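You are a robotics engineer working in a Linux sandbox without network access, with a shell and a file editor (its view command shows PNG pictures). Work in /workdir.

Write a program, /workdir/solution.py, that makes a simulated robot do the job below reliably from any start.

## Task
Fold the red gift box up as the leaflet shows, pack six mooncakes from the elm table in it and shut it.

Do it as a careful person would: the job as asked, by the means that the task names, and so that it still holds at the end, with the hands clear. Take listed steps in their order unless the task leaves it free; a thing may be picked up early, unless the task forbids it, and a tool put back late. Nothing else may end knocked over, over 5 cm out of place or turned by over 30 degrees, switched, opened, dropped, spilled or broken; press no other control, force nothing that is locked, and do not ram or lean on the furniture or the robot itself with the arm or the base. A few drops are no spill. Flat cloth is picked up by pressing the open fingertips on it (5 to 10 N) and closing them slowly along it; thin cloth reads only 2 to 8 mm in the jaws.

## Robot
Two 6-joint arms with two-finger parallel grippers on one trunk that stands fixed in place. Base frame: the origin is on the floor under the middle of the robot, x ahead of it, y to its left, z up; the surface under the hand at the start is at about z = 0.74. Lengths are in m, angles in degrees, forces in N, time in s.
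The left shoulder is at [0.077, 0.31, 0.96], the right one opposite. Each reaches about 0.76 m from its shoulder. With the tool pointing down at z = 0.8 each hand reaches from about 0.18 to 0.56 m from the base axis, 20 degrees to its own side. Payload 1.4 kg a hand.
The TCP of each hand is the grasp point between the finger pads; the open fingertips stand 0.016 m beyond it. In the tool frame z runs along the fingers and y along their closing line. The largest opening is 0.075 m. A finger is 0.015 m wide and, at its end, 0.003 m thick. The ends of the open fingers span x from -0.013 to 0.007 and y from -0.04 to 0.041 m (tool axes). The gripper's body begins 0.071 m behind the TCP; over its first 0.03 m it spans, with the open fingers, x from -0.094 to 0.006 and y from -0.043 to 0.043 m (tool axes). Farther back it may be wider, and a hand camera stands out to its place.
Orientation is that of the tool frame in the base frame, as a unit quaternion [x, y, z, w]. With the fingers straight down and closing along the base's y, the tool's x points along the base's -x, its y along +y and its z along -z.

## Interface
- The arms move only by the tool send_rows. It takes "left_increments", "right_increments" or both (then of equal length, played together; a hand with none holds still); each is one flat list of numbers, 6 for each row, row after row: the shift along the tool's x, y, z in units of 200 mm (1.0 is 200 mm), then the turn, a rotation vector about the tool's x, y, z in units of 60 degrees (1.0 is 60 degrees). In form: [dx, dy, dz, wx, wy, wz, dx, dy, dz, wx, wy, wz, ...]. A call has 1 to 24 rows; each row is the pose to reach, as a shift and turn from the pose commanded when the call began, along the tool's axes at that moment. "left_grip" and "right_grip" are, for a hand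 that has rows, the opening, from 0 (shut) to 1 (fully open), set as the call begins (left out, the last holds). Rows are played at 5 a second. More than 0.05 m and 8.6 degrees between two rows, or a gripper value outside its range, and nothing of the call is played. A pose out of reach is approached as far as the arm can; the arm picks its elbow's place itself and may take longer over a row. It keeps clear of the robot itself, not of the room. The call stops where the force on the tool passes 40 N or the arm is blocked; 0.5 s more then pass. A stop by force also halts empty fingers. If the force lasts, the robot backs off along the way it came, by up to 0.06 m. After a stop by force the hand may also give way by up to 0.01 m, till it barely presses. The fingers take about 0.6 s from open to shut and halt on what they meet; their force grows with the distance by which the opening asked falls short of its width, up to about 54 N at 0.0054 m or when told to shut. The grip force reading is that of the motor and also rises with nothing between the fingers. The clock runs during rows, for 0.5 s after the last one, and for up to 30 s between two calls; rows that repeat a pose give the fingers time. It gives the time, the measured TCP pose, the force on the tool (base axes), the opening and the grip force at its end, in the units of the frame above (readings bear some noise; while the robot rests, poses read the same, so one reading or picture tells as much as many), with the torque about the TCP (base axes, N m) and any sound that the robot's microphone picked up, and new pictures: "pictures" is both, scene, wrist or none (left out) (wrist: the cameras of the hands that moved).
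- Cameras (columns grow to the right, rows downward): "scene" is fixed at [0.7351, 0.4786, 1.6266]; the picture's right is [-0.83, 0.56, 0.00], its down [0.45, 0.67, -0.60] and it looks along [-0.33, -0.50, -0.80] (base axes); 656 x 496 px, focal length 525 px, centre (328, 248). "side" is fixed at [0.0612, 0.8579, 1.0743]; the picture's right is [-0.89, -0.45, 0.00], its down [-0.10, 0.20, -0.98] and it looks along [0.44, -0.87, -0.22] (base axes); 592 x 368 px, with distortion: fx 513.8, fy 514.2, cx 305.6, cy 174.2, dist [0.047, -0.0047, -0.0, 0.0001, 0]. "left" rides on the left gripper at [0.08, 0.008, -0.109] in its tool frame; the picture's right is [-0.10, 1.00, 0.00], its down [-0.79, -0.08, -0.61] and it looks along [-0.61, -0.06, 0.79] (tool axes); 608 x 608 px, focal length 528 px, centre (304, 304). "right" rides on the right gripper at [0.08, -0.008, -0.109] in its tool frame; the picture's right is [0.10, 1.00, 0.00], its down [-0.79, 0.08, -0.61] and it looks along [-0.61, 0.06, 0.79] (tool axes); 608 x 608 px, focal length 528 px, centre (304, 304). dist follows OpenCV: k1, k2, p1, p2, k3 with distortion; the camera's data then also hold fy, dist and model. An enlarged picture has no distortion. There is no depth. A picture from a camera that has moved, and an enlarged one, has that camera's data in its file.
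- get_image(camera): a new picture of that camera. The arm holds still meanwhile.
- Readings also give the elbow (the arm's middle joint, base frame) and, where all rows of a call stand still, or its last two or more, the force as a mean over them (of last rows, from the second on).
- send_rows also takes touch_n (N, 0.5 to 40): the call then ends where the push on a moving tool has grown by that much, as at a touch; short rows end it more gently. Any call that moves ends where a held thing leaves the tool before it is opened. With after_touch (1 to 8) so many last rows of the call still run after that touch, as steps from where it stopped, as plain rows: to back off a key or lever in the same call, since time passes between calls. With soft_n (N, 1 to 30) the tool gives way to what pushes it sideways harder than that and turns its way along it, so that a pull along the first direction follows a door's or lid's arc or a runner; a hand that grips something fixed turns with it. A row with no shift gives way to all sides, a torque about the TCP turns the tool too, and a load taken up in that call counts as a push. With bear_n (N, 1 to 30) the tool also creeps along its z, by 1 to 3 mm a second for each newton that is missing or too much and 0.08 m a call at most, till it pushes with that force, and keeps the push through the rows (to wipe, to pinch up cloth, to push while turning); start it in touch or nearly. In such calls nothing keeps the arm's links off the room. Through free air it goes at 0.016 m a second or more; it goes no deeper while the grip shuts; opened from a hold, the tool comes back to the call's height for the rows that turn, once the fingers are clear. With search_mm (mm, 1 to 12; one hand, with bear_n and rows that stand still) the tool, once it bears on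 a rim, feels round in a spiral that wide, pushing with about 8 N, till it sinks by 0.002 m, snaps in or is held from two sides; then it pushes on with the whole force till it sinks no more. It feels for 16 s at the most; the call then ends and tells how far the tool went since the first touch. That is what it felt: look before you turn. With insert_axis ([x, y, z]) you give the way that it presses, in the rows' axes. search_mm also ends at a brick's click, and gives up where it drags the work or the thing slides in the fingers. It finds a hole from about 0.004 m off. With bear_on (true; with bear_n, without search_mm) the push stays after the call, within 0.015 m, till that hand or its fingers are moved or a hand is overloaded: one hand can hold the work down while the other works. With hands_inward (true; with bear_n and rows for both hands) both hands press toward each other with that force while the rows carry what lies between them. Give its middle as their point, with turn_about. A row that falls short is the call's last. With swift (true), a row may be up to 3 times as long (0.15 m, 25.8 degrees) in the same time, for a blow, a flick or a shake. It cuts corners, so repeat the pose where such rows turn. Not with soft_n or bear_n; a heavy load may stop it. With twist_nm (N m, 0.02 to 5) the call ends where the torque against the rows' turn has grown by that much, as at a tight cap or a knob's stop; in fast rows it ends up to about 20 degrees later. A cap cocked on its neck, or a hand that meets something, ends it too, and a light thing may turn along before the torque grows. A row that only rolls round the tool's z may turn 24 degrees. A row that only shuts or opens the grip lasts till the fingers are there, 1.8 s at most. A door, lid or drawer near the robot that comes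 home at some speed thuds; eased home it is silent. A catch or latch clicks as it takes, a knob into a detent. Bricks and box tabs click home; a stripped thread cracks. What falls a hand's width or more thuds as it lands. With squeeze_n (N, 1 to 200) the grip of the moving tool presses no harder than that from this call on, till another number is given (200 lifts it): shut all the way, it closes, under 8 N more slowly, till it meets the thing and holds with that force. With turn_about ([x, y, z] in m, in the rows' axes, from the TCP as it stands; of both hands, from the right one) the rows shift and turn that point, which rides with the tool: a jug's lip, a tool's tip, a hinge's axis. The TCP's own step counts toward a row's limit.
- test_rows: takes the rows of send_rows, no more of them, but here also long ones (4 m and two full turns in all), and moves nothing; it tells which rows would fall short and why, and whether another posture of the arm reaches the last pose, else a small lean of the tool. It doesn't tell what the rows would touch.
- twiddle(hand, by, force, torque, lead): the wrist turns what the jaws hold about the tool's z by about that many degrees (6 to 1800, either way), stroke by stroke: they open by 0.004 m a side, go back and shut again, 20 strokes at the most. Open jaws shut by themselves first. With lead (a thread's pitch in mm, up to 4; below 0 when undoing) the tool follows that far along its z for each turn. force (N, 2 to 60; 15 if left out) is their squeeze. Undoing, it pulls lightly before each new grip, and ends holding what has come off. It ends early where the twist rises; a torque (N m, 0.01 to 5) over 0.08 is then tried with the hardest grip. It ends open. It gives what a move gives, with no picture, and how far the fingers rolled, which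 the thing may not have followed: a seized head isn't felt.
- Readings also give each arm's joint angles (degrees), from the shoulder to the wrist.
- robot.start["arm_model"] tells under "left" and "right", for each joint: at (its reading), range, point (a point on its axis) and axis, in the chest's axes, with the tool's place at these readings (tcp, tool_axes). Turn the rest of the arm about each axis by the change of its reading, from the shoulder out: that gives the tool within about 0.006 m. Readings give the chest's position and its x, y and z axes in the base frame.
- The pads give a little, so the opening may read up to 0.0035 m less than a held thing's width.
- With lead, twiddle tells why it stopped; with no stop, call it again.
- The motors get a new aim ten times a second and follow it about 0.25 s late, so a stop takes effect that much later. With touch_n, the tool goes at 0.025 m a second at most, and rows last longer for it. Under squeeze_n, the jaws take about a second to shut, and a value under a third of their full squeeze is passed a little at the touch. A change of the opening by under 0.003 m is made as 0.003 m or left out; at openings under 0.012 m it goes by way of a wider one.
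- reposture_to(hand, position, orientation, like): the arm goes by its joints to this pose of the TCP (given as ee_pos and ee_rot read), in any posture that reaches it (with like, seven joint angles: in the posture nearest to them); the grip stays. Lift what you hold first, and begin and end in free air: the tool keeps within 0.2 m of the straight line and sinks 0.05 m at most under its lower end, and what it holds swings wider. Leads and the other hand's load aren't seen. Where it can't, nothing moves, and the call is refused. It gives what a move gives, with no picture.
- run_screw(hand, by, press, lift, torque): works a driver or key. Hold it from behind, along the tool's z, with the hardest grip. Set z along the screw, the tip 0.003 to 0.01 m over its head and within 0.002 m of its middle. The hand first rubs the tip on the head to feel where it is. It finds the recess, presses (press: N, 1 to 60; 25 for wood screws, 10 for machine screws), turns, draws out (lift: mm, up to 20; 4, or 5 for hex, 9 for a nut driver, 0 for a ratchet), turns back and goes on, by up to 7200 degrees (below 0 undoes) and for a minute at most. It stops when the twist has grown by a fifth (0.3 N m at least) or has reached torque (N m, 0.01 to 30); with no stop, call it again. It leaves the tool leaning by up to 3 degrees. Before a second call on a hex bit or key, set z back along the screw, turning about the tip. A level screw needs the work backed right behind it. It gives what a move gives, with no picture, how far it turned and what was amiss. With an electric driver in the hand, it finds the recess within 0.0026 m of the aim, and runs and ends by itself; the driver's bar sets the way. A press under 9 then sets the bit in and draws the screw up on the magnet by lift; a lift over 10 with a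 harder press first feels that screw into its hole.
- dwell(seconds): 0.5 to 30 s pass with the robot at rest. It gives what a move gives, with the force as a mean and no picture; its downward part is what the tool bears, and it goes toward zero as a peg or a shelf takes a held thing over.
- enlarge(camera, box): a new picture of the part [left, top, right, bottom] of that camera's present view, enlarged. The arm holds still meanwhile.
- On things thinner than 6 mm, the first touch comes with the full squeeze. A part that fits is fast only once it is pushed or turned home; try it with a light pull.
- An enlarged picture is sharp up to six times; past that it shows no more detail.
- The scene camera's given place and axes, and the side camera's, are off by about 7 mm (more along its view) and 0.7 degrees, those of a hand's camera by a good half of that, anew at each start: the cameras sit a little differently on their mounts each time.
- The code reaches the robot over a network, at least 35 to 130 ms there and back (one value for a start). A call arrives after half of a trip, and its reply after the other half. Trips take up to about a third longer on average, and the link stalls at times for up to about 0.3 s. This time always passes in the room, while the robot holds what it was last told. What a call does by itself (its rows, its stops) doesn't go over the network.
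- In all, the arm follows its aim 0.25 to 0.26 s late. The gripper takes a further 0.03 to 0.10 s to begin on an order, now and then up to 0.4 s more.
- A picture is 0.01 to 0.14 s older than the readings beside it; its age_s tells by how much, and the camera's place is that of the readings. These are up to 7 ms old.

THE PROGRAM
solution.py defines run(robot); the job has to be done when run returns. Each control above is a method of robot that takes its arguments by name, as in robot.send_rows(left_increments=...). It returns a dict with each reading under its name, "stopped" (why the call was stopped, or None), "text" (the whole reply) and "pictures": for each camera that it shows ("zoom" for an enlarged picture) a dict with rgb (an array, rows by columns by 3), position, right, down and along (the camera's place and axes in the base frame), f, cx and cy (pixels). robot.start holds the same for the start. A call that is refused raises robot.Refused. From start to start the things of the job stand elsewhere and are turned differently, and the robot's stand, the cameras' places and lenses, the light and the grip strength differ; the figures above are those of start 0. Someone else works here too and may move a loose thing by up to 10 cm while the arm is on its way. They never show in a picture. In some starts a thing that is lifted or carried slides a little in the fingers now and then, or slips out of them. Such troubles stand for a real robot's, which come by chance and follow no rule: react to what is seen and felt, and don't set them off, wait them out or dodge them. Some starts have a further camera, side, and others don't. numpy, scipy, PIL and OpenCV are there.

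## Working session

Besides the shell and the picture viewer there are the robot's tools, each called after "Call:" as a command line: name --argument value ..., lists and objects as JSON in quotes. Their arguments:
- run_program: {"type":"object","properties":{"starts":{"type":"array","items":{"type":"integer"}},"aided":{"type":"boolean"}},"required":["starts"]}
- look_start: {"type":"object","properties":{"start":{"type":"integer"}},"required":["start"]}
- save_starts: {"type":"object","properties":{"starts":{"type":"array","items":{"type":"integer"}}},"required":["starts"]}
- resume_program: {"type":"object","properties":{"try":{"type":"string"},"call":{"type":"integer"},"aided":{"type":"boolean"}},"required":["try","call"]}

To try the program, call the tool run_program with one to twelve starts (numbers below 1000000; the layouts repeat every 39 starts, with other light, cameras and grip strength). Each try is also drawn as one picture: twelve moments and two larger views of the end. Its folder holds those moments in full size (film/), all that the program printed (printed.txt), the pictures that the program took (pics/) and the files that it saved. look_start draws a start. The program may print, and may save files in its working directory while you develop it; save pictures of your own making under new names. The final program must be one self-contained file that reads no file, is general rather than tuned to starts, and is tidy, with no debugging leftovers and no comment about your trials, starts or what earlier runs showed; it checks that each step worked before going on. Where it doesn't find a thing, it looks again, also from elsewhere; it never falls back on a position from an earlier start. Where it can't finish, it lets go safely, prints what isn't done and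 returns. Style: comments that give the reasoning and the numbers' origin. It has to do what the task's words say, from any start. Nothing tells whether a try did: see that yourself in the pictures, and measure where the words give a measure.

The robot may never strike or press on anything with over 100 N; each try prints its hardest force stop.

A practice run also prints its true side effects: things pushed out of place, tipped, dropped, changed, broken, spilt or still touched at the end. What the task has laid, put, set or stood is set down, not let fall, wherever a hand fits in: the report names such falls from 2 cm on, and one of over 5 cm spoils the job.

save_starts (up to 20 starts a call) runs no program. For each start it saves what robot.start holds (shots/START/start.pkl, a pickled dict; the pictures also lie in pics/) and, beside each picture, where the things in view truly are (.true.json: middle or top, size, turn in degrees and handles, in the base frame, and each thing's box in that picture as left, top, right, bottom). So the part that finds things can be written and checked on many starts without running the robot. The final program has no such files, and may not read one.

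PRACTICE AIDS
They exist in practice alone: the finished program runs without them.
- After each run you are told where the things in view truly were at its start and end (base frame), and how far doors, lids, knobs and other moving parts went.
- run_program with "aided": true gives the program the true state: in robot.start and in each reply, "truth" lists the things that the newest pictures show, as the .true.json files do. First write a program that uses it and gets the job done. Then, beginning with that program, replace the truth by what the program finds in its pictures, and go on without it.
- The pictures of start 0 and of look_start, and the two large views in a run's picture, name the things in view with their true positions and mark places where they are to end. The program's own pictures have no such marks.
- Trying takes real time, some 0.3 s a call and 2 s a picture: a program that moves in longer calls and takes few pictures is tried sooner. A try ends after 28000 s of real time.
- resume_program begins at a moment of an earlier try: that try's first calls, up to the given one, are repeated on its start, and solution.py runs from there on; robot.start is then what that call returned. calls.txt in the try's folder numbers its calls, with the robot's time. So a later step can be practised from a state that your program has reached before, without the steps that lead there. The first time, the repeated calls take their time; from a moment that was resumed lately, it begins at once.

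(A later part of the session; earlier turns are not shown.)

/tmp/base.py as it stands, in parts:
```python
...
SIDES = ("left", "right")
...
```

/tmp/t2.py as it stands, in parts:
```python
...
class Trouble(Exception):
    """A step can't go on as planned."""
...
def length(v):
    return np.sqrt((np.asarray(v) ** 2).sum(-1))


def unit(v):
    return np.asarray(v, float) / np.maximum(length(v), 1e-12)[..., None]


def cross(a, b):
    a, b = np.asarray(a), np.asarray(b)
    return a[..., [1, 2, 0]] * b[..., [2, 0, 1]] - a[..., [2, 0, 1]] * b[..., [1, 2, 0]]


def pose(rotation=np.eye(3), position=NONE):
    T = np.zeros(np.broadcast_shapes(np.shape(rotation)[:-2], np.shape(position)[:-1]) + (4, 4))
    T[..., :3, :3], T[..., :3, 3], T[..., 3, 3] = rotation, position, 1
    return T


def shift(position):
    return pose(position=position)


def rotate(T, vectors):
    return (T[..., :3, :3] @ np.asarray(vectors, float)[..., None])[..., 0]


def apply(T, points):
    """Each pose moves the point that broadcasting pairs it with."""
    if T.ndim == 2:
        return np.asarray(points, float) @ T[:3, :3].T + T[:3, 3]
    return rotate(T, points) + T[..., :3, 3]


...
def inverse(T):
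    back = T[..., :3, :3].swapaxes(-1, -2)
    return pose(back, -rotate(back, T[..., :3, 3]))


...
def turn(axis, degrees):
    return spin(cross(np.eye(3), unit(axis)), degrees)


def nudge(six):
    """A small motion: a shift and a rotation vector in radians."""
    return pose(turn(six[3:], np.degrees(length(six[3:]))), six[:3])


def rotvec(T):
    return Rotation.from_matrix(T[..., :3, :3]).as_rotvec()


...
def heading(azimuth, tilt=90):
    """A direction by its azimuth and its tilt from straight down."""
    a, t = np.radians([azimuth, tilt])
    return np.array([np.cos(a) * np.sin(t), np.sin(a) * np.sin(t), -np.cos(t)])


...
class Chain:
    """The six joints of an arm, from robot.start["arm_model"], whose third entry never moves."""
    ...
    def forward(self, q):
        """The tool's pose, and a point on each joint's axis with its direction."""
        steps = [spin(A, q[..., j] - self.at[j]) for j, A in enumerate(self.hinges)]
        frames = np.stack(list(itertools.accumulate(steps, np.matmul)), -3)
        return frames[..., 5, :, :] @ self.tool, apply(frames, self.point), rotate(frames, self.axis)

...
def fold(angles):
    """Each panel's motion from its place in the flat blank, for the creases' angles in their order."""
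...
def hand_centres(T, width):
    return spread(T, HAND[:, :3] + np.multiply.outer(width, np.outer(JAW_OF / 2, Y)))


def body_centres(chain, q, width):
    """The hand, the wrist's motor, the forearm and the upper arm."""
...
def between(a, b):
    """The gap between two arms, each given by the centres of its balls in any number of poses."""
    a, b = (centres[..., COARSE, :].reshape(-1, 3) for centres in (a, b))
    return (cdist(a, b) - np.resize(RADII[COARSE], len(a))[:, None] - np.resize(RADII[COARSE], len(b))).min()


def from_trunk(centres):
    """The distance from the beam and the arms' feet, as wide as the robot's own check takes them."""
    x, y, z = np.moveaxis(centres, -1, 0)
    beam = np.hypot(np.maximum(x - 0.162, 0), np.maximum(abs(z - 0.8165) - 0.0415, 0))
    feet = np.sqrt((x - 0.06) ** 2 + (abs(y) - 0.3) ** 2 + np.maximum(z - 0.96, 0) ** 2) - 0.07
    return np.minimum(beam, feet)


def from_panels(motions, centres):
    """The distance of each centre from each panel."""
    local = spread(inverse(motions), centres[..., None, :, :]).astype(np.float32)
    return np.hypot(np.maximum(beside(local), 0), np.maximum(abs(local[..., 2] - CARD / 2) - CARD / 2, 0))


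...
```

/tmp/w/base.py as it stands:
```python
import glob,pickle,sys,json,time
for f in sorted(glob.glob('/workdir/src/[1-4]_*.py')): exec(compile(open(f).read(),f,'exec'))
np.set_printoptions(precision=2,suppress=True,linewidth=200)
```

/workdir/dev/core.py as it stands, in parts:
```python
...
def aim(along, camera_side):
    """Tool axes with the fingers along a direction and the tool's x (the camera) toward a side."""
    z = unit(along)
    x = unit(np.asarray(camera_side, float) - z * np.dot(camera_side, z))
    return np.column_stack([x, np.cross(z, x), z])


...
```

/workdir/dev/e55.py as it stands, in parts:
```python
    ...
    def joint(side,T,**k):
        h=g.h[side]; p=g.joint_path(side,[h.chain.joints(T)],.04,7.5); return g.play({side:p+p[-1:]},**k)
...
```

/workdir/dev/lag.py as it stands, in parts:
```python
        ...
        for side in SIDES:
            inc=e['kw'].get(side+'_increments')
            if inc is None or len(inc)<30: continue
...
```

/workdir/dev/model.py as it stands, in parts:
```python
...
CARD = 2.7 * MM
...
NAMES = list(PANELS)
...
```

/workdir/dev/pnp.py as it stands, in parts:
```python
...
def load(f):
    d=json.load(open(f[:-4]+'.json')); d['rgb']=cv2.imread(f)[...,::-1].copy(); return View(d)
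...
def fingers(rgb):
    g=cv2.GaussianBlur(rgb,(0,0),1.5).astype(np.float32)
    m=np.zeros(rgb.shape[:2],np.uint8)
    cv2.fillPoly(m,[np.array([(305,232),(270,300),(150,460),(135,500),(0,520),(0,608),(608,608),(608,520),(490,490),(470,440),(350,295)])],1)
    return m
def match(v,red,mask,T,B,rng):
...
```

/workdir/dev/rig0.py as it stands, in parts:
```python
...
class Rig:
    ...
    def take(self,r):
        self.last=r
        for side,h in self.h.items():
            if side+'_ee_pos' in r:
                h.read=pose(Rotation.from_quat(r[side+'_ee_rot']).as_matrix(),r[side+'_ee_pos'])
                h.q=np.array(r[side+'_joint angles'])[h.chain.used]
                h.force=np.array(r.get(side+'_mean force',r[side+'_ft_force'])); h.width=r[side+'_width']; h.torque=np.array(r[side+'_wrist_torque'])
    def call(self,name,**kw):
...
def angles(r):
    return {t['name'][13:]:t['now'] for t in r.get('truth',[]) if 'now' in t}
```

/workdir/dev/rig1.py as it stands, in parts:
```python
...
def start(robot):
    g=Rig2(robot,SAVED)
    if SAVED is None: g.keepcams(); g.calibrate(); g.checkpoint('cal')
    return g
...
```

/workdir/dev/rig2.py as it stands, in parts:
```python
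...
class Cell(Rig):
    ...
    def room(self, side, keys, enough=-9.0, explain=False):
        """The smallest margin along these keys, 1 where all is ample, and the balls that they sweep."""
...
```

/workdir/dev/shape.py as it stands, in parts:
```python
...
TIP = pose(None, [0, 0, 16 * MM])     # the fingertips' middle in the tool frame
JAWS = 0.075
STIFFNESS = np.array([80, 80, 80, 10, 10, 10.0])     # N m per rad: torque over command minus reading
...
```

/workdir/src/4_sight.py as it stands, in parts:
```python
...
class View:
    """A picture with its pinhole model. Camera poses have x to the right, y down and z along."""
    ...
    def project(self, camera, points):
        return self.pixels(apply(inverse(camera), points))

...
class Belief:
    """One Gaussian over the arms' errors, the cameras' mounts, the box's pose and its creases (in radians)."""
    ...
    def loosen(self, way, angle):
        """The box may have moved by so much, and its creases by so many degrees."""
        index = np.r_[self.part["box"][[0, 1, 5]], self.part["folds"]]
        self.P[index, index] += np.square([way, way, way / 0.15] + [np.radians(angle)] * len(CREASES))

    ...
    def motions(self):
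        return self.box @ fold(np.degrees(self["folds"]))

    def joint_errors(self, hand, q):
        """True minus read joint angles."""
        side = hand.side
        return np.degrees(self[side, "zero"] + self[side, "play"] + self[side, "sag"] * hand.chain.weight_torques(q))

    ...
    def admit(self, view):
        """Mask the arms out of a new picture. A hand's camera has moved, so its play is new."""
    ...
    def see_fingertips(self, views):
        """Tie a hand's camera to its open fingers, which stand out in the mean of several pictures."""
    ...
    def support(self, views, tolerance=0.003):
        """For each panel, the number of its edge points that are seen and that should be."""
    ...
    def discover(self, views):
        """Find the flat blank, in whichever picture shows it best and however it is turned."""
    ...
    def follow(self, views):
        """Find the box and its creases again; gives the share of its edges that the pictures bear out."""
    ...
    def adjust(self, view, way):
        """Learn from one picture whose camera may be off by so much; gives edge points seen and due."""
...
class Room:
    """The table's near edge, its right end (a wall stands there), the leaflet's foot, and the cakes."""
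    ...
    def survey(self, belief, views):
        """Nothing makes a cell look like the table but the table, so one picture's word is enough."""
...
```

View /workdir/view/a.png

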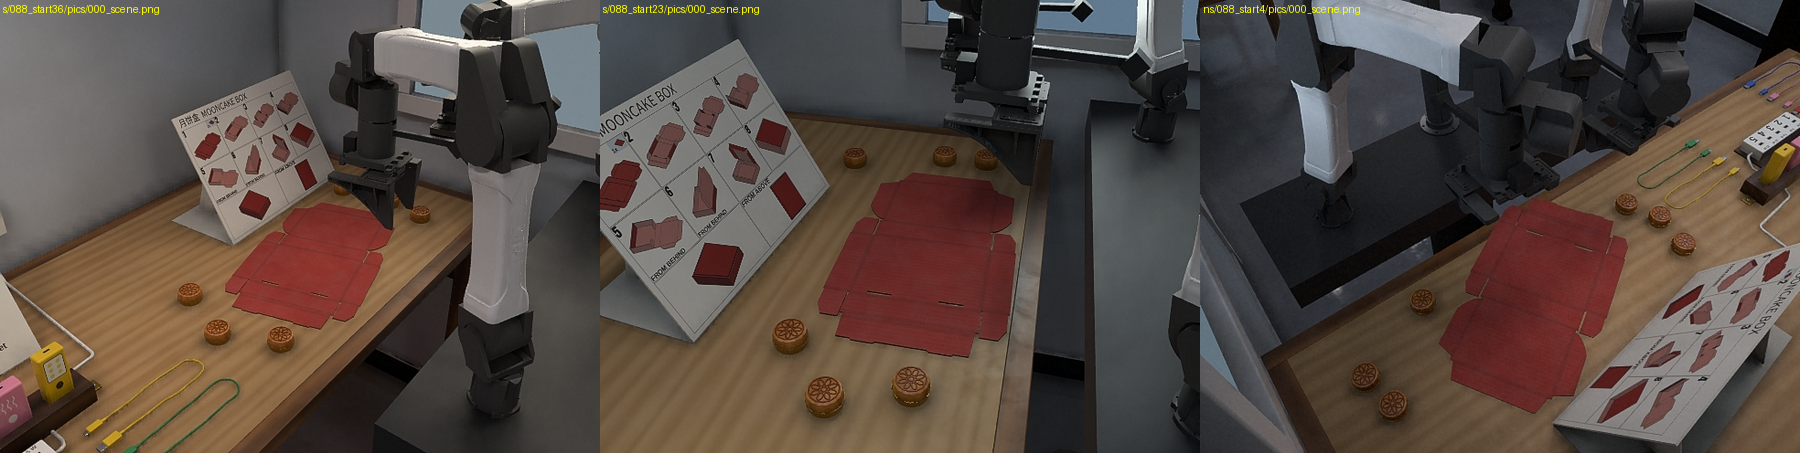

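```bash
cd /workdir; cat > /tmp/w/fr4.py <<'E'
exec(open('/tmp/w/base.py').read())
import collections
log=pickle.load(open('/workdir/runs/085_start32/log.pkl','rb'))
for e in log[:8]:
    print(e['n'],[k for k in e['kw']],e['r']['stopped'],(e['read']['right']-e['cmd']['right'])[:3,3]*1000,e['r']['right_ft_force'])
kinds=collections.Counter()
for f in sorted(glob.glob('/workdir/runs/0[5-8]*/log.pkl')):
    try: log=pickle.load(open(f,'rb'))
    except Exception as e: continue
    for i,e in enumerate(log):
        st=e['r'].get('stopped')
        import re
        for k in e['r']:
            if not re.match('(left|right)_|chest|time|text|stopped|truth|stops so far',k) and 'allow' not in k: kinds[k+' :: '+re.sub('[0-9.]+','#',str(e['r'][k]))[:150]]+=1
        if st:
            kinds[re.sub('[0-9.]+','#',st)]+=1
            moved=[s for s in SIDES if s+'_increments' in e['kw']]
            if len(moved)==1 and i>0 and i+1<len(log):
                o=SIDES[moved[0]=='left']
                if abs(log[i-1]['r'][o+'_ft_force'][2])>5: print(f[14:17],e['n'],st[:70],[log[j]['r'][o+'_ft_force'] for j in (i-1,i,i+1)])
for k,v in kinds.most_common(): print(v,k)
E
python3 /tmp/w/fr4.py; cat dev/e52.py | head -24; cat runs/084*/out.txt | cut -c1-170 | head -30
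```

```text
def work(g):
    g.sync()
    def folds(theta, flap=70): return {"back": 88, "lid": 92 - theta, "flap": flap}
    how=(0,1)
    def tip(theta, d, tilt, force, off=0):
        across = 2 * np.array([np.cos(np.radians(tilt)), np.sin(np.radians(tilt))])
        return beak("back", outside("lid", d, folds(theta), off), across, force, *how, folds(theta))
    def wall(out, up, force): return beak("back", (out, up), (1.4, 1.4), force, *how, folds(25))
    seat = beak("front", (77, 28), (15, 12), (0, -10), 20, -1)
    free=seat.but(force=0*Z)
    def make(*lhow):
        def key(theta, force, short=0, up=0):
            f=folds(theta,106)
            L=outside("flap",22,f); n=outside("flap",22,f,1)-L
            along=outside("lid",137,f)-outside("lid",136,f)
            L=L+short*along+(0,up)
            k=beak("front", (-L[0], L[1]), -75*n, force, *lhow, folds(theta, 106 if short==0 else 70))
            k.at=np.array([0,lhow[1]*0.0375,0])*np.sign(k.T[1,1]*-lhow[1])
            return k
        return [key(18,(0,0),36,70), key(18,(0,-1.5),36), key(19,(3,-1.5),14), key(21,(10,-3)), key(15,(10,-4)), key(9,(10,-4)), key(9,(0,-1),5), key(9,(0,0),12,14), key(9,(0,0),32,14), key(-1,(0,-12),32)]
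    f=g.rank(make,[[0,20],[1,-1]],['left'])[0]; L=f[3]
    g.say(f[:3],g.room('left',L,explain=True),L[3].at,L[3].T[:3,1])
    g.do("left", free, free.but((0,-.05,.012)), tag='out')
    g.do("left", free.but((0,-.07,.02)), L[0].but((0,-.05,0)), tag='out')
354 sync [0.434, 0.079] 160 rlw=86 rbe=88 lid=58 bw=91 rs=88 lf=73 rfe=90 fw=89 wt=80 iw=99 lfe=90 ls=90 llw=88 lbe=90
354 (1.2, 'left', [20, -1]) (np.float64(2.3), ('joints', 9)) [-0.0, 0.0375, -0.0] [0.0, -0.9962, 0.0872]
355 STOPPED stopped in row 5 (left hand): the held thing left the tool; the commanded pose is now the measured one
355 out l err [-2, 19, -3] F [0, 0, 0] w 19 0 box [-1, -4] 0 (0, 0) bw=91 fw=89 iw=99 llw=88 lid=57 lf=73 rlw=86 wt=80
356 out l err [1, -3, -2] F [0, 0, 1] w 19 0 box [-1, -4] 0 (0, 0) bw=91 iw=99 lbe=90 llw=88 lid=56 lf=73 rlw=86 wt=80
357 ready l err [1, 1, -2] F [0, 0, 1] w 74 0 box [-1, -4] 0 (0, 0) bw=91 fw=89 lbe=90 llw=88 ls=90 lid=56 lf=73 rlw=86 wt=80
358 down l err [-2, 1, 4] F [0, 0, -3] w 74 0 box [-1, -4] 0 (0, 0) bw=91 fw=89 lbe=90 llw=88 ls=90 lid=69 lf=73 rlw=86 wt=80
359 brace r err [-3, -11, 10] F [0, 2, 0] w 0 46 box [-1, -7] 1 (0, 0) bw=91 fw=89 lbe=90 llw=88 lid=68 lf=73 rlw=86 rs=88 wt=80
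360 tuck r err [-3, -11, 9] F [0, 0, 1] w 0 46 box [-1, -7] 1 (0, 0) bw=90 fw=89 lbe=90 llw=88 lid=68 lf=101 rlw=86 rs=88 wt=80
360 tuck l err [0, 5, 2] F [0, 2, -2] w 75 1 box [-1, -7] 1 (0, 0) bw=90 fw=89 lbe=90 llw=88 lid=68 lf=101 rlw=86 rs=88 wt=80
362 tuck r err [-4, -10, 9] F [0, -8, 0] w 0 46 box [-1, -7] 1 (0, 0) bw=84 fw=89 lbe=89 llw=88 lid=72 lf=110 rlw=86 rs=88 wt=80
362 tuck l err [-2, 3, 5] F [-1, 10, -5] w 75 3 box [-1, -7] 1 (0, 0) bw=84 fw=89 lbe=89 llw=88 lid=72 lf=110 rlw=86 rs=88 wt=80
364 tuck r err [-4, -10, 9] F [0, -8, 0] w 0 46 box [-1, -7] 1 (0, 0) bw=85 fw=89 lbe=89 llw=88 lid=77 lf=110 rlw=86 rs=88 wt=80
364 tuck l err [-2, 3, 6] F [-1, 10, -7] w 75 3 box [-1, -7] 1 (0, 0) bw=85 fw=89 lbe=89 llw=88 lid=77 lf=110 rlw=86 rs=88 wt=80
366 tuck r err [-4, -10, 10] F [0, -8, 0] w 0 46 box [-1, -7] 1 (0, 0) bw=86 fw=89 lbe=89 llw=88 lid=83 lf=110 rlw=86 rs=88 wt=80
366 tuck l err [-1, 1, 6] F [-1, 11, -6] w 75 3 box [-1, -7] 1 (0, 0) bw=86 fw=89 lbe=89 llw=88 lid=83 lf=110 rlw=86 rs=88 wt=80
368 tuck r err [-3, -8, 7] F [0, 2, 0] w 0 46 box [-1, -7] 1 (0, 0) bw=86 fw=89 iw=99 lbe=89 llw=88 lid=83 lf=109 rlw=86 wt=80
368 tuck l err [-1, -1, 5] F [-1, 0, -3] w 75 3 box [-1, -7] 1 (0, 0) bw=86 fw=89 iw=99 lbe=89 llw=88 lid=83 lf=109 rlw=86 wt=80
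370 off r err [-2, -9, 3] F [0, 5, 2] w 0 46 box [-1, -7] 1 (0, 0) bw=86 fw=89 iw=99 llw=88 lid=83 lf=109 rlw=86 rs=88 wt=80
371 over l err [-1, 5, -2] F [0, -1, 1] w 75 0 box [-1, -7] 1 (0, 0) bw=87 fw=89 llw=88 ls=90 lid=77 lf=73 rlw=86 rs=88 wt=80
372 home l err [2, 3, 12] F [-3, 2, -18] w 75 3 box [-1, -7] 1 (0, 0) bw=91 fw=91 llw=88 ls=90 lid=80 lf=67 rlw=87 rs=88 wt=80
375 off l err [1, 2, -2] F [0, -1, 1] w 75 1 box [-1, -6] 1 (0, 0) fw=89 iw=99 llw=88 lid=65 lf=68 rlw=86 rs=88 wt=80
377 sync [0.437, 0.085] 161 rlw=86 rbe=88 lid=65 bw=91 rs=88 lf=68 rfe=90 fw=89 wt=80 iw=99 lfe=90 ls=90 llw=88 lbe=89
379 sync [0.437, 0.085] 161 rlw=86 rbe=88 lid=65 bw=91 rs=88 lf=68 rfe=90 fw=89 wt=80 iw=99 lfe=90 ls=90 llw=88 lbe=89
380 real 197 cpu 3
380 checkpoint end call 380Traceback (most recent call last):
  File "/tmp/w/fr4.py", line 5, in <module>
    print(e['n'],[k for k in e['kw']],e['r']['stopped'],(e['read']['right']-e['cmd']['right'])[:3,3]*1000,e['r']['right_ft_force'])
                                                                                                          ~~~~~~^^^^^^^^^^^^^^^^^^
KeyError: 'right_ft_force'
```

```bash
cd /workdir; sed -i "s/e\['r'\]\['right_ft_force'\])/e['r'].get('right_ft_force'))/; s/abs(log\[i-1\]\['r'\]\[o+'_ft_force'\]\[2\])>5/abs(log[i-1]['r'].get(o+'_ft_force',[0,0,0])[2])>5/; s/log\[j\]\['r'\]\[o+'_ft_force'\]/log[j]['r'].get(o+'_ft_force')/" /tmp/w/fr4.py; python3 /tmp/w/fr4.py | cut -c1-260; cat runs/082*/out.txt | cut -c1-170 | head -24; df -h /workdir | tail -1
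```

```text
354 ['camera'] None [4.39 7.09 9.2 ] None
355 ['left_increments'] stopped in row 6 (left hand): the held thing left the tool; the commanded pose is now the measured one [ 5.09  7.39 11.2 ] [0.2, -0.7, 0.9]
356 ['left_increments'] None [ 4.99  7.19 11.  ] [1.1, -0.9, 0.9]
357 ['left_increments', 'left_grip', 'pictures'] None [ 4.99  7.29 11.  ] [0.5, -0.2, 1.1]
358 ['left_increments', 'pictures'] None [ 4.89  7.29 11.  ] [-0.5, -0.7, 0.3]
359 ['right_increments', 'pictures'] None [5.16 6.28 6.36] [-1.4, -0.7, 1.0]
360 ['right_increments', 'left_increments'] None [3.19 2.92 2.07] [-1.1, -1.8, 0.6]
361 ['camera'] None [3.19 2.92 2.07] None
064 136 stopped in row 5 (left hand): the held thing left the tool; the comman [[0.4, 0.2, 21.2], [1.4, 0.1, 0.5], [-0.5, -0.3, 0.3]]
065 146 stopped in row 3 (left hand): the held thing left the tool; the comman [[1.4, -0.7, 22.3], [0.6, 1.1, -0.4], [0.4, 0.5, 0.7]]
076 231 stopped in row 3 (right hand): the force on the tool passed its limit  [[1.5, 0.0, 25.2], [2.0, -1.0, 0.0], [0.5, 1.6, 4.3]]
133 taken :: 
10 stopped in row # (left hand): the held thing left the tool; the commanded pose is now the measured one
9 the right forearm leant on something, up to 5 N :: 
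7 the right forearm leant on something, up to 4 N :: 
6 right hand out of reach, approached as far as the arm can :: row # (row #: the arm would meet the other arm; short by # m and # degrees)
6 stopped in row # (right hand): the arm was blocked; the commanded pose is now the measured one
5 4.23 times; it has an f, cx and cy of its own :: 
4 4.19 times; it has an f, cx and cy of its own :: 
3 4.22 times; it has an f, cx and cy of its own :: 
3 3.17 times; it has an f, cx and cy of its own :: 
3 stopped in row # (right hand): the arm was blocked (hand on something outside); the commanded pose is now the measured one
2 2.72 times; it has an f, cx and cy of its own :: 
2 right hand out of reach, approached as far as the arm can :: row # (row #: the arm would meet the robot's body; short by # m and # degrees)
2 left hand out of reach, approached as far as the arm can :: row # (row #: the arm can't take that pose from this posture; short by # m and # degrees)
2 the left forearm leant on something, up to 5 N :: 
2 4.21 times; it has an f, cx and cy of its own :: 
2 the right forearm leant on something, up to 28 N :: 
2 stopped in row # (right hand): the arm was blocked (forearm on something outside); the commanded pose is now the measured one
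2 the right forearm leant on something, up to 16 N :: 
2 the right forearm leant on something, up to 21 N :: 
1 stopped in row # (left hand): the force on the tool passed its limit at # N (the readings are from after the stop); the commanded pose is now the measured one
1 2.71 times; it has an f, cx and cy of its own :: 
1 4.25 times; it has an f, cx and cy of its own :: 
1 the left forearm leant on something, up to 6 N :: 
1 4.24 times; it has an f, cx and cy of its own :: 
1 4.33 times; it has an f, cx and cy of its own :: 
1 4.12 times; it has an f, cx and cy of its own :: 
1 heard :: click, click
1 stopped in row # (right hand): the force on the tool passed its limit at # N (the readings are from after the stop); the commanded pose is now the measured one
1 2.07 times; it has an f, cx and cy of its own :: 
1 2.11 times; it has an f, cx and cy of its own :: 
1 2.81 times; it has an f, cx and cy of its own :: 
1 3.04 times; it has an f, cx and cy of its own :: 
1 3.19 times; it has an f, cx and cy of its own :: 
1 3.16 times; it has an f, cx and cy of its own :: 
1 1.48 times; it has an f, cx and cy of its own :: 
1 2.77 times; it has an f, cx and cy of its own :: 
1 the right forearm leant on something, up to 26 N :: 
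1 1.86 times; it has an f, cx and cy of its own :: 
1 the right forearm leant on something, up to 18 N :: 
1 the right forearm leant on something, up to 27 N :: 
1 1.96 times; it has an f, cx and cy of its own :: 
1 the right forearm leant on something, up to 19 N :: 
1 2.01 times; it has an f, cx and cy of its own :: 
1 the right forearm leant on something, up to 13 N :: 
1 1.74 times; it has an f, cx and cy of its own :: 
1 the right forearm leant on something, up to 32 N :: 
338 sync [0.434, 0.078] 160 rlw=85 rbe=82 lid=1 bw=31 rs=88 lf=73 rfe=90 fw=89 wt=80 iw=99 lfe=90 ls=91 llw=87 lbe=87
338 (1.2, 'left', [20, -1]) (np.float64(1.019613939110356), 'right', [0, 1]) (np.float64(2.34), ('joints', 9)) (np.float64(0.93), ('joints', 1)) [np.float64(0.08), np.flo
340 seat l err [3, -2, -8] F [0, 0, -8] w 20 4 box [0, 0] 0 (0, 0) bw=31 fw=89 lbe=87 ls=91 lid=1 rbe=84 rs=88 wt=80
342 under r err [0, -3, -2] F [1, 6, 3] w 0 46 box [0, 0] 0 (0, 0) fw=89 llw=87 ls=91 lid=1 lf=73 rlw=85 rs=88 wt=80
343 push 2 r err [1, 0, -9] F [0, 5, 3] w 0 46 box [0, 0] 0 (0, 0) fw=89 llw=87 ls=91 lid=6 lf=73 rlw=85 rs=88 wt=80
343 push 2 l err [4, -3, -8] F [0, 0, -8] w 20 4 box [0, 0] 0 (0, 0) fw=89 llw=87 ls=91 lid=6 lf=73 rlw=85 rs=88 wt=80
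344 push 3 r err [-1, -2, -2] F [0, 2, 1] w 0 46 box [0, 0] 0 (0, 0) bw=75 fw=89 llw=87 lid=12 lf=73 rlw=85 rs=88 wt=80
344 push 3 l err [3, -1, -9] F [0, 0, -7] w 20 4 box [0, 0] 0 (0, 0) bw=75 fw=89 llw=87 lid=12 lf=73 rlw=85 rs=88 wt=80
345 push 4 r err [0, -8, 1] F [0, 3, 2] w 0 46 box [0, 0] 0 (0, 0) bw=82 fw=89 lbe=89 llw=87 lid=12 lf=73 rbe=89 wt=80
345 push 4 l err [4, 1, -8] F [0, 2, -7] w 20 5 box [0, 0] 0 (0, 0) bw=82 fw=89 lbe=89 llw=87 lid=12 lf=73 rbe=89 wt=80
346 push 5 r err [-3, -15, 11] F [0, 0, 1] w 0 46 box [0, 0] 0 (0, 0) bw=91 fw=89 lbe=90 llw=87 lid=4 rbe=90 rs=88 wt=80
346 push 5 l err [4, 3, -7] F [0, 5, -7] w 20 4 box [0, 0] 0 (0, 0) bw=91 fw=89 lbe=90 llw=87 lid=4 rbe=90 rs=88 wt=80
347 push 6 r err [-3, -6, 14] F [0, -9, -4] w 0 46 box [0, 0] 0 (0, 0) bw=91 fw=90 lbe=93 llw=87 lid=4 rbe=93 rs=88 wt=80
347 push 6 l err [5, 3, -8] F [1, 6, -7] w 20 4 box [0, 0] 0 (0, 0) bw=91 fw=90 lbe=93 llw=87 lid=4 rbe=93 rs=88 wt=80
349 push 7 r err [1, -3, -10] F [0, 6, 5] w 0 46 box [0, -1] 0 (1, 0) bw=66 fw=89 llw=87 lid=4 lf=73 rbe=88 rlw=85 wt=80
349 push 7 l err [4, -3, -10] F [0, 0, -7] w 20 7 box [0, -1] 0 (1, 0) bw=66 fw=89 llw=87 lid=4 lf=73 rbe=88 rlw=85 wt=80
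350 push 8 r err [1, 0, -10] F [0, 4, 3] w 0 46 box [0, -1] 0 (1, 0) fw=89 llw=87 ls=90 lid=10 lf=73 rlw=85 rs=88 wt=80
350 push 8 l err [4, -3, -10] F [0, 0, -7] w 20 7 box [0, -1] 0 (1, 0) fw=89 llw=87 ls=90 lid=10 lf=73 rlw=85 rs=88 wt=80
351 push 9 r err [0, -6, -6] F [0, 1, 1] w 0 46 box [0, -1] 0 (0, 0) bw=91 fw=89 lbe=90 llw=87 lid=31 lf=73 rlw=85 wt=80
351 push 9 l err [4, 1, -9] F [0, 3, -7] w 20 7 box [0, -1] 0 (0, 0) bw=91 fw=89 lbe=90 llw=87 lid=31 lf=73 rlw=85 wt=80
352 push 10 r err [0, -3, -3] F [0, 0, -1] w 0 46 box [0, -1] 0 (0, 0) bw=91 fw=89 lbe=90 llw=87 lid=47 lf=73 rlw=85 wt=80
352 push 10 l err [4, 0, -9] F [0, 2, -7] w 20 7 box [0, -1] 0 (0, 0) bw=91 fw=89 lbe=90 llw=87 lid=47 lf=73 rlw=85 wt=80
353 push 11 r err [0, -5, 0] F [0, 1, -1] w 0 46 box [0, -1] 0 (0, 0) bw=91 fw=89 lbe=90 llw=88 lid=58 lf=73 rlw=86 wt=80
353 push 11 l err [4, -1, -9] F [0, 1, -7] w 20 7 box [0, -1] 0 (0, 0) bw=91 fw=89 lbe=90 llw=88 lid=58 lf=73 rlw=86 wt=80
/dev/vda        252G  2.8G   79G   4% /
```

```bash
cd /workdir
cat > src/5_cell.py <<'E'


# ------------------------------------------------------------------------------------------------
# Moving the arms. Their joints are springs, so a push is asked for by commanding the joints beyond
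# where they are to be. A pace is the most that a row may shift, turn, and change a joint.

QUICK, STEADY, SLOW, CREEP = (0.043, 7.6, 20), (0.02, 6.5, 12), (0.011, 5, 4), (0.006, 3, 3)
MOST_ROWS = 24
FULL_SQUEEZE = 200
# The room that a ball should have: the farther from the fingertips, the more an error of angle tells.
NEED = np.r_[np.interp(length(HAND[:, :3]), [0.01, 0.1], [0.002, 0.012]), np.full(len(ARM_RADII), 0.015)]
IS_FINGER, IS_END = (np.pad(flags, (0, len(ARM_RADII))) for flags in (JAW_OF != 0, FINGER_END))
ARMS_APART = 0.1  # with this much between them, the robot's own check never halts the arms
ALL = slice(None)


def other(side):
    return SIDES[side == "left"]


class Key:
    """A pose of the fingertips in the box frame.

    With it go the opening, a push (at a point of the tip frame), the carton's shape meanwhile (its
    changed creases and the floor's motion), and the panels that the fingers may touch.
    """

    def __init__(self, T, width=0.0, force=NONE, at=NONE, folds=(), touch=(), floor=np.eye(4)):
        self.T, self.width, self.force, self.at = T, width, np.asarray(force, float), at
        self.folds, self.touch, self.floor = dict(folds), touch, floor

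    def but(self, by=NONE, back=0.0, **changes):
        """This key shifted, drawn back along the fingers, or otherwise changed."""
        return Key(**{**vars(self), "T": shift(by) @ self.T @ shift(-back * Z), **changes})

    def slack(self, by=NONE, back=0.0, **changes):
        return self.but(by, back, force=NONE, **changes)


class Batch:
    """Keys side by side as arrays."""

    def __init__(self, keys, folds):
        self.T, self.width, self.force, self.at, self.floor = (
            np.array([getattr(key, name) for key in keys]) for name in ("T", "width", "force", "at", "floor"))
        self.angles = np.array([list({**folds, **key.folds}.values()) for key in keys])
        self.touch = np.array([[name in key.touch for name in NAMES] for key in keys])

    def from_carton(self, centres, which, balls=ALL):
        """For these keys, the least margin of balls (in the box frame) from the panels and the table."""
        margins = []
        for part in np.array_split(np.arange(len(which)), len(which) // 100 + 1):
            index, at = which[part], centres[part]
            touch = self.touch[index, :, None]
            gaps = from_panels(self.floor[index, None] @ fold(self.angles[index]), at)
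            gaps[touch & IS_FINGER[balls] | touch.any(1, keepdims=True) & IS_END[balls]] = 1
            gaps = np.minimum(gaps.min(1), np.where(IS_END[balls], 1, at[..., 2]))
            margins.append(((gaps - RADII[balls]) / NEED[balls]).min(1))
        return np.concatenate(margins)


class Hand:
    """An arm's latest readings, the pose that it has been told, and the joint angles meant by that."""

    def __init__(self, side, chain, start):
        self.side, self.chain = side, chain
        self.sign = np.sign(chain.point[0, 1])
        self.update(start)
        self.anchor()

    def update(self, reply):
        position, quaternion, self.width = (reply[f"{self.side}_{name}"] for name in ("ee_pos", "ee_rot", "width"))
        self.read = pose(Rotation.from_quat(quaternion).as_matrix(), position)
        q = self.chain.joints(self.read)
        self.q = q if np.isfinite(q).all() else np.array(reply[f"{self.side}_joint angles"])[Chain.USED]

    def anchor(self):
        """Rows are relative, so taking the reading in free air for the command cancels sag and friction."""
        self.command = self.aim = self.q

    def rows(self, path):
        steps = inverse(self.chain.forward(self.command)[0]) @ self.chain.forward(path)[0]
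        return np.hstack([steps[:, :3, 3] / 0.2, rotvec(steps) / np.radians(60)]).ravel().tolist()

    def rows_needed(self, a, b, pace):
        T = self.chain.forward(np.linspace(a, b, 9))[0]
        steps = inverse(T[:-1]) @ T[1:]
        sizes = 8 * length(steps[:, :3, 3]).max(), 8 * np.degrees(length(rotvec(steps))).max(), abs(b - a).max()
        return max(1, int(np.ceil(max(np.divide(sizes, pace)))))

    def spare(self, q):
        """The margin to the joints' stops; a stretched elbow and a straight wrist are avoided too."""
        spare = np.minimum(q - self.chain.range[:, 0], self.chain.range[:, 1] - q)
        return np.nan_to_num(((spare - [3, 3, 12, 3, 8, 3]) / [12, 12, 25, 12, 12, 12]).min(-1), nan=-9)


class Cell:
    """The robot, and all that it knows of the things before it."""

    def __init__(self, robot):
        self.robot, start = robot, robot.start
        chest = pose(np.transpose(start["chest axes"]), start["chest position"])
        self.hands = {side: Hand(side, Chain(start["arm_model"][side], chest), start) for side in SIDES}
        self.belief, self.room = Belief(), Room()
        views = {name: View(start["pictures"][name], self.hands, name) for name in ("scene", *SIDES)}
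        self.mounts = {side: views[side].mount for side in SIDES}
        self.scene = views["scene"]
        self.belief.discover([self.belief.admit(view) for view in views.values()])
        self.clicks, self.tried = 0, collections.Counter()

    def call(self, name, **arguments):
        try:
            reply = getattr(self.robot, name)(**arguments)
        except self.robot.Refused as refusal:
            raise Trouble(f"the robot refused a call: {refusal}") from refusal
        for side, hand in self.hands.items():
            if f"{side}_ee_pos" in reply:
                hand.update(reply)
        self.clicks += str(reply.get("heard")).count("click")
        return reply

    def wait(self, seconds):
        self.call("dwell", seconds=seconds)

    # -- Between the box frame and the joints

    def tip(self, side):
        """Where the fingertips truly are, in the box frame."""
        hand, belief = self.hands[side], self.belief
        T = hand.chain.forward(hand.q + belief.joint_errors(hand, hand.q))[0]
        return inverse(belief.box) @ nudge(belief[side, "base"]) @ T @ TIP

    def centres(self, side, q, width):
        """The true centres of an arm's balls at joint readings."""
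        hand = self.hands[side]
        centres = body_centres(hand.chain, q + self.belief.joint_errors(hand, q), width)
        return apply(nudge(self.belief[side, "base"]), centres)

    def joints(self, side, batch, box, which=ALL):
        """The joint readings at keys, and the commands that also give their pushes."""
        hand = self.hands[side]
        W = inverse(nudge(self.belief[side, "base"])) @ box @ batch.T[which]
        q = hand.chain.joints(W @ inverse(TIP))
        _, points, axes = hand.chain.forward(q)
        levers = cross(axes, apply(W, batch.at[which])[:, None] - points)
        q = q - self.belief.joint_errors(hand, q)
        return q, q + np.degrees((levers * rotate(box, batch.force[which])[:, None]).sum(-1) / STIFFNESS)

    def commands(self, side, keys):
        return self.joints(side, Batch(keys, self.belief.folds), self.belief.box)[1]

    def clearance(self, side, batch, which, box, q, command, cakes):
        """The least margin from all things at each of these keys, and the balls that the robot checks."""
        centres = self.centres(side, q, batch.width[which])
        aimed = body_centres(self.hands[side].chain, command, batch.width[which])
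        margins = [batch.from_carton(apply(inverse(box), centres), which),
                   ((from_trunk(aimed[:, :-4]) - RADII[:-4] - 0.006) / 0.02).min(1),
                   ((from_cakes(centres, cakes) - RADII) / (NEED + 0.002)).min(1),
                   self.room.margin(centres)]
        return np.min(margins, 0), aimed

    # -- Rows

    def path(self, ends, pace):
        """Joint angles row by row, for one hand or both, through the same number of ends each."""
        paths = {side: [self.hands[side].command] for side in ends}
        for stage in zip(*ends.values()):
            count = max(self.hands[side].rows_needed(paths[side][-1], q, pace) for side, q in zip(ends, stage))
            for side, q in zip(ends, stage):
                paths[side] += list(np.linspace(paths[side][-1], q, count + 1)[1:])
        return {side: np.array(path[1:]) for side, path in paths.items()}

    def send(self, paths, options):
        """One call of rows. Gives the number of rows that are done."""
        rows = {f"{side}_increments": self.hands[side].rows(path) for side, path in paths.items()}
        reply = self.call("send_rows", **rows, **options)
        short = " ".join(text for name, text in reply.items() if "out of reach" in name)
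        by = re.search(r"take that pose.*short by ([\d.]+) m and ([\d.]+) deg", short)
        if by and float(by[1]) < 0.005 and float(by[2]) < 5:
            short = ""
        row = re.search(r"row (\d+)", reply["stopped"] or short)
        done = int(row[1]) - 1 if row else min(map(len, paths.values()))
        for side, path in paths.items() if done else ():
            self.hands[side].command = self.hands[side].aim = path[done - 1]
        if reply["stopped"]:
            # Any stop takes the push out of both hands.
            for hand in self.hands.values():
                hand.command = hand.q
        if short or reply["stopped"] and "left the tool" not in reply["stopped"]:
            raise Trouble(short or reply["stopped"])
        return done

    def play(self, paths, grips, holding=False, **options):
        """Play joint paths. Jaws that only slide off the card stop a call too; then it is taken up again."""
        options.update({f"{side}_grip": min(width / JAWS, 1.0) for side, width in grips.items()})
        for _ in range(12):
            count = min(map(len, paths.values()))
            done = self.send({side: path[:MOST_ROWS] for side, path in paths.items()}, options)
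            if done == count:
                return
            paths = {side: path[done:] for side, path in paths.items()}
            if done < MOST_ROWS:
                if holding:
                    raise Trouble("what was held has left the jaws")
                pushing = {side: [hand.aim] * (count - done) for side, hand in self.hands.items()
                           if abs(hand.aim - hand.command).max() > 1}
                paths = self.path({**pushing, **paths}, QUICK)
        raise Trouble("a move was stopped again and again")

    def both(self, keys, pace=SLOW, hold=0, grips=(), **options):
        """Lead hands through keys, as many for each, and stay for some rows at the last."""
        ends = {side: self.commands(side, keys[side]) for side in keys}
        if not all(np.isfinite(q).all() for q in ends.values()):
            raise Trouble("a pose is out of reach")
        paths = {side: np.vstack([path] + [path[-1]] * hold) for side, path in self.path(ends, pace).items()}
        self.play(paths, dict(grips), **options)

    def do(self, side, *keys, pace=STEADY, grip=None, **options):
        self.both({side: keys}, pace, grips={} if grip is None else {side: grip}, **options)

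    def land(self, side, key):
        """Set the fingertips down before they push, or they would swing aside in the air."""
        self.do(side, key.slack(0.005 * Z), key.slack(-0.007 * Z), key, pace=SLOW)

    def pinch(self, side, key, thickness=CARD, squeeze=FULL_SQUEEZE):
        self.do(side, key, pace=CREEP, grip=0, squeeze_n=squeeze, hold=3 if squeeze == FULL_SQUEEZE else 8)
        self.check_grip(side, thickness)

    def check_grip(self, side, thickness=CARD):
        """The pads give, so a held thing reads somewhat thinner than it is."""
        if not max(0.3 * thickness, thickness - 0.009) < self.hands[side].width < thickness + 0.005:
            raise Trouble(f"the {side} jaws don't hold what they should")

    def let_go(self, side, key, width=0.026):
        self.do(side, key.slack(), grip=width, squeeze_n=FULL_SQUEEZE, hold=2)
        self.do(side, key.slack(back=0.05))

    # -- Through free air

    def route(self, side, key):
        """Rows to a key: straight by the joints where that is clear, else over the top or by the lookout."""
        hand, here, rival = self.hands[side], self.tip(side), self.hands[other(side)]
        width, box = max(hand.width, key.width), self.belief.box
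        there = body_centres(rival.chain, np.array([rival.q, rival.command]), rival.width)
        best = -np.inf, None
        for cost, height, aside in sorted((h + 0.15 * a, h, a) for h in (0, 0.08, 0.13, 0.19, 0.25) for a in (0, 1)):
            if best[0] > 0.8 - cost - 0.01:
                break
            stops = [Key(T).but(Z * (height - T[2, 3])) if height > T[2, 3] else None for T in (here, key.T)]
            stops = [stop for stop in (stops[0], aside and self.lookouts(side)[0], stops[1], key) if stop]
            ends = self.commands(side, stops)
            if not np.isfinite(ends[-1]).all():
                raise Trouble("a pose is out of reach")
            ends = {side: np.vstack([ends[:-1][hand.spare(ends[:-1]) > -0.2], ends[-1]])}
            probes = self.path(ends, (0.02, 10, 20))[side]
            probes = probes[1:-2] if len(probes) > 3 else probes[-1:]
            margins, aimed = self.clearance(side, Batch([Key(key.T, width)], self.belief.folds), np.zeros(len(probes), int),
                                            box, probes, probes, self.room.all_cakes(box))
            score = min(margins.min(), (between(aimed, there) - 0.03) / 0.06, 0.8) - cost
            if score > best[0]:
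                best = score, ends
        return self.path(best[1], QUICK)[side]

    def travel(self, keys):
        """Bring hands to keys in free air: together where they keep apart, else in the given order."""
        keys = {side: key for side, key in keys.items() if abs(self.hands[side].width - key.width) > 0.004
                or not abs(self.commands(side, [key]) - self.hands[side].command).max() < 1.5}
        paths = {side: self.route(side, key) for side, key in keys.items()}
        if not paths:
            return
        count = max(map(len, paths.values())) + 1
        paths = {side: np.pad(path, ((0, count - len(path)), (0, 0)), "edge") for side, path in paths.items()}
        if len(paths) == 2:
            gaps = list(map(between, *(body_centres(self.hands[side].chain, paths[side], JAWS) for side in SIDES)))
            if min(gaps) < min(ARMS_APART, gaps[0], gaps[-1]) - 0.005:
                for side, key in keys.items():
                    self.travel({side: key})
                return
        self.play(paths, {side: key.width for side, key in keys.items()}, squeeze_n=FULL_SQUEEZE)
        for side in keys:
            self.hands[side].anchor()

    def back_off(self):
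        """After any trouble: take the push away, open the jaws, and draw the fingers out the way they point."""
        for hand in self.hands.values():
            hand.aim = hand.command
        for side in sorted(SIDES, key=lambda side: -self.tip(side)[2, 3]):
            here = Key(self.tip(side))
            if here.T[2, 3] > 0.2:
                continue
            with contextlib.suppress(Trouble):
                self.do(side, here, grip=max(self.hands[side].width + 0.008, 0.024), squeeze_n=FULL_SQUEEZE, hold=2)
            for away in (here.but(back=0.06), here.but(0.06 * Z)):
                with contextlib.suppress(Trouble):
                    self.do(side, away)
                    self.hands[side].anchor()
                    break

    # -- Looking

    def picture(self, camera):
        return View(self.call("get_image", camera=camera)["pictures"][camera], self.hands, camera)

    def close_up(self):
        """The scene camera's view of the carton and a hand's breadth around it."""
        camera = self.belief.camera(self.scene)[0]
        pixels = self.scene.project(camera, apply(self.belief.motions()[RIM_PANEL], RIM_AT))
        margin = 0.06 * self.scene.f / length(camera[:3, 3] - self.belief.box[:3, 3])
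        box = np.r_[np.maximum(pixels.min(0) - margin, 0), np.minimum(pixels.max(0) + margin, self.scene.size)]
        if min(box[2:] - box[:2]) < 60:
            return self.picture("scene")
        return View(self.call("enlarge", camera="scene", box=box.tolist())["pictures"]["zoom"], self.hands, "scene")

    def gaze(self, side, target, position, roll=0):
        """The key that puts a hand's camera at a place, with a target in the strip above its fingers."""
        mount, box = self.mounts[side], self.belief.box
        ray = rotate(mount, unit([0, -0.33, 1]))
        R = aim(target - position, -Z) @ turn(Z, roll) @ aim(ray, rotate(mount, Y)).T
        return Key(inverse(box) @ pose(R, position - R @ mount[:3, 3]) @ TIP, JAWS)

    def roomiest(self, side, keys, bonus=None):
        """Keys in free air, best first; those that touch something are left out."""
        batch, box = Batch(keys, self.belief.folds), self.belief.box
        q = self.joints(side, batch, box)[0]
        spare = self.hands[side].spare(q)
        which = np.flatnonzero(spare > 0)
        if not len(which):
            return []
        margins, centres = self.clearance(side, batch, which, box, q[which], q[which], self.room.all_cakes(box))
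        margins = np.minimum(np.minimum(margins / 2, spare[which]), 1)
        return [keys[which[k]] for k in np.argsort(-margins - (bonus(centres) if bonus else 0), kind="stable")
                if margins[k] > 0.2]

    def lookouts(self, side):
        """Places by the arm's own shoulder from which it sees the box without hiding it from the scene camera."""
        box, sign = self.belief.box, self.hands[side].sign
        keys = [self.gaze(side, apply(box, 0.04 * Y), np.array([x, sign * y, z]))
                for z, x, y in grid((1.08, 1.14), (0.2, 0.26), (0.3, 0.38, 0.22))]
        eye = self.scene.given[:3, 3]
        sights = unit(apply(box, grid((-0.12, 0.12), (-0.14, 0, 0.14, 0.26), [0.02])) - eye)

        def unhidden(centres):
            offsets = length(cross(sights[:, None, None], centres[:, COARSE] - eye))
            return (offsets > RADII[COARSE] + 0.015).all(-1).mean(0)

        return self.roomiest(side, keys, unhidden) or keys

    def look(self):
        """Stand back and find the box and its creases, from other places too if need be."""
        for attempt in range(4):
            lookouts = {side: self.lookouts(side) for side in sorted(SIDES, key=lambda side: -self.tip(side)[2, 3])}
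            self.travel({side: keys[attempt * 3 % len(keys)] for side, keys in lookouts.items()})
            views = [self.picture("scene") if attempt else self.close_up()] + [self.picture(side) for side in SIDES]
            trial = copy.deepcopy(self.belief)
            if trial.follow([trial.admit(view) for view in views]) > 0.5 - 0.05 * attempt:
                self.belief = trial
                for view in views:
                    self.room.notice(self.belief, view)
                return
        raise Trouble("the box can't be found")

    def glance(self, side):
        """From close by, correct the hand's place against the box, and notice if someone has moved it."""
        view = self.belief.admit(self.picture(side))
        self.belief.loosen(0.002, 1.5)
        seen, due = self.belief.adjust(view, 0.012)
        if seen < 0.35 * due - 4:
            raise Trouble("the box isn't where it was")
        return view

    def calibrate(self):
        """Look at the flat blank from differently turned wrists, which shows each joint's true zero."""
        for _ in range(3):
            self.travel({side: self.lookouts(side)[0] for side in SIDES})
            self.belief = belief = Belief()
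            views = [belief.admit(self.picture(name)) for name in ("scene", *SIDES)]
            if belief.discover(views) < 0.35:
                continue
            belief.adjust(views[0], 0.04)
            for side in SIDES:
                box, sign = belief.box, self.hands[side].sign
                for azimuth, tilt, roll in ((-80, 35, 0), (-5, 35, -35), (-40, 55, 40)):
                    keys = [self.gaze(side, apply(box, 0.04 * Y), apply(box, 0.04 * Y) - distance
                                      * heading(sign * (azimuth + a), tilt + t), sign * (roll + r))
                            for distance, a, t, r in grid((0.36, 0.42), (0, -20, 20), (0, -12, 12), (0, -25, 25))]
                    for key in self.roomiest(side, keys)[:1]:
                        self.travel({side: key})
                        views.append(self.picture(side))
                self.travel({side: self.lookouts(side)[0]})
            # The pictures only fit together if nobody has moved the blank meanwhile.
            views.append(belief.admit(self.picture("scene")))
            before, after = (np.divide(*np.sum(belief.support([view]), 1) + [0, 1]) for view in (views[0], views[-1]))
            if after < 0.7 * before:
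                continue
            for side in SIDES:
                own = [view for view in views if view.hand and view.hand.side == side]
                belief.see_fingertips(own)
                for view in own:
                    belief.adjust(belief.admit(view), 0.05)
            self.room.survey(belief, views)
            for view in views[:3]:
                self.room.notice(belief, view)
            return
        raise Trouble("the flat box can't be found")


# ------------------------------------------------------------------------------------------------
# Choosing how to do a step. A task spans a grid of ways; each way is a list of keys, and its score
# is its least margin from joint stops and from things (1 is ample, 0 touches) less a cost.

Way = collections.namedtuple("Way", "score side how swept")


class Task:
    sides, grid = SIDES, []
    helper = None  # what the other hand does meanwhile
    shared = ALL   # the keys during which it does so

    def __init__(self, cell):
        self.cell, self.name = cell, type(self).__name__

    @property
    def folds(self):
        return self.cell.belief.folds

    def keys(self, *how):
        raise NotImplementedError

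    def cost(self, *how):
        return 0.0

    def obstacles(self, box):
        return self.cell.room.all_cakes(box)

    @functools.cached_property
    def drafts(self):
        """What holds wherever the box stands: the ways' keys, their costs, and how the hand fits the carton."""
        hows = list(itertools.product(*self.grid))
        batch = Batch([key for how in hows for key in self.keys(*how)], self.folds)
        balls, index = COARSE[COARSE < len(HAND)], np.arange(len(batch.T))
        fit = batch.from_carton(hand_centres(batch.T, batch.width)[:, balls], index, balls)
        return (hows, batch, index.reshape(len(hows), -1), fit.reshape(len(hows), -1).min(1),
                np.array([self.cost(*how) for how in hows]))

    def ways(self, box, side, count):
        """The best few ways for a hand; one that has failed before counts for less."""
        cell, hand, (hows, batch, index, fit, costs) = self.cell, self.cell.hands[side], self.drafts
        q, command = cell.joints(side, batch, box)
        # The arm counts as blocked when a joint lags by 22 degrees; a fingertip can't land beside the table.
        landing = np.where(batch.T[:, 2, 3] < 0.008, apply(box, batch.T[:, :3, 3])[:, 0] - cell.room.edge, 1)
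        reach = np.nanmin([hand.spare(q), hand.spare(command), (20.5 - abs(command - q).max(1)) / 4,
                           (landing - batch.width / 4) / 0.015], 0)
        margins = np.minimum(reach[index].min(1), fit)
        costs = costs + [0.25 * cell.tried[self.name, side, how] for how in hows]
        best = [k for k in np.argsort(costs - np.minimum(margins, 1) - 0.02 * np.minimum(margins, 3))[:count]
                if margins[k] > -1]
        if not best:
            return []
        which = index[best].ravel()
        clear, aimed = cell.clearance(side, batch, which, box, q[which], command[which], self.obstacles(box))
        margins = np.minimum(margins[best], clear.reshape(len(best), -1).min(1))
        scores = np.minimum(margins, 1) + 0.02 * np.minimum(margins, 3) - costs[best]
        swept = np.concatenate([aimed, body_centres(hand.chain, q[which], batch.width[which])], 1)
        swept = swept.reshape(len(best), -1, 2, len(RADII), 3)
        return [Way(scores[k], side, hows[best[k]], swept[k]) for k in np.argsort(-scores)]

    def plan(self, box, count=40):
        """The best score with the box at a pose, the way that has it, and the helper's way."""
        best = -9, None, None
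        for side in self.sides:
            ways = [way for way in self.ways(box, side, count) if way.score > best[0]]
            if ways and not self.helper:
                best = ways[0].score, ways[0], None
            elif ways:
                for way, aid in itertools.product(ways[:8], self.helper.ways(box, other(side), count)):
                    if min(way.score, aid.score) > best[0]:
                        gap = between(way.swept[self.shared], aid.swept[self.helper.shared])
                        score = min(way.score, aid.score, (gap - 0.03) / (ARMS_APART - 0.03))
                        best = max(best, (score, way, aid), key=lambda plan: plan[0])
        return best

    def approach(self, way, aid):
        """Bring the hands to their first keys, let the helper take hold, and give the keys as now seen."""
        cell, firsts = self.cell, {}
        for task, its in ((self.helper, aid), (self, way)):
            if task:
                cell.tried[task.name, its.side, its.how] += 1
                firsts[its.side] = task.keys(*its.how)[0]
        cell.travel(firsts)
        if aid:
            cell.glance(aid.side)
            self.helper.take_hold(aid)
        cell.glance(way.side)
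        return self.keys(*way.how)
E
```

```text
(no output)
```

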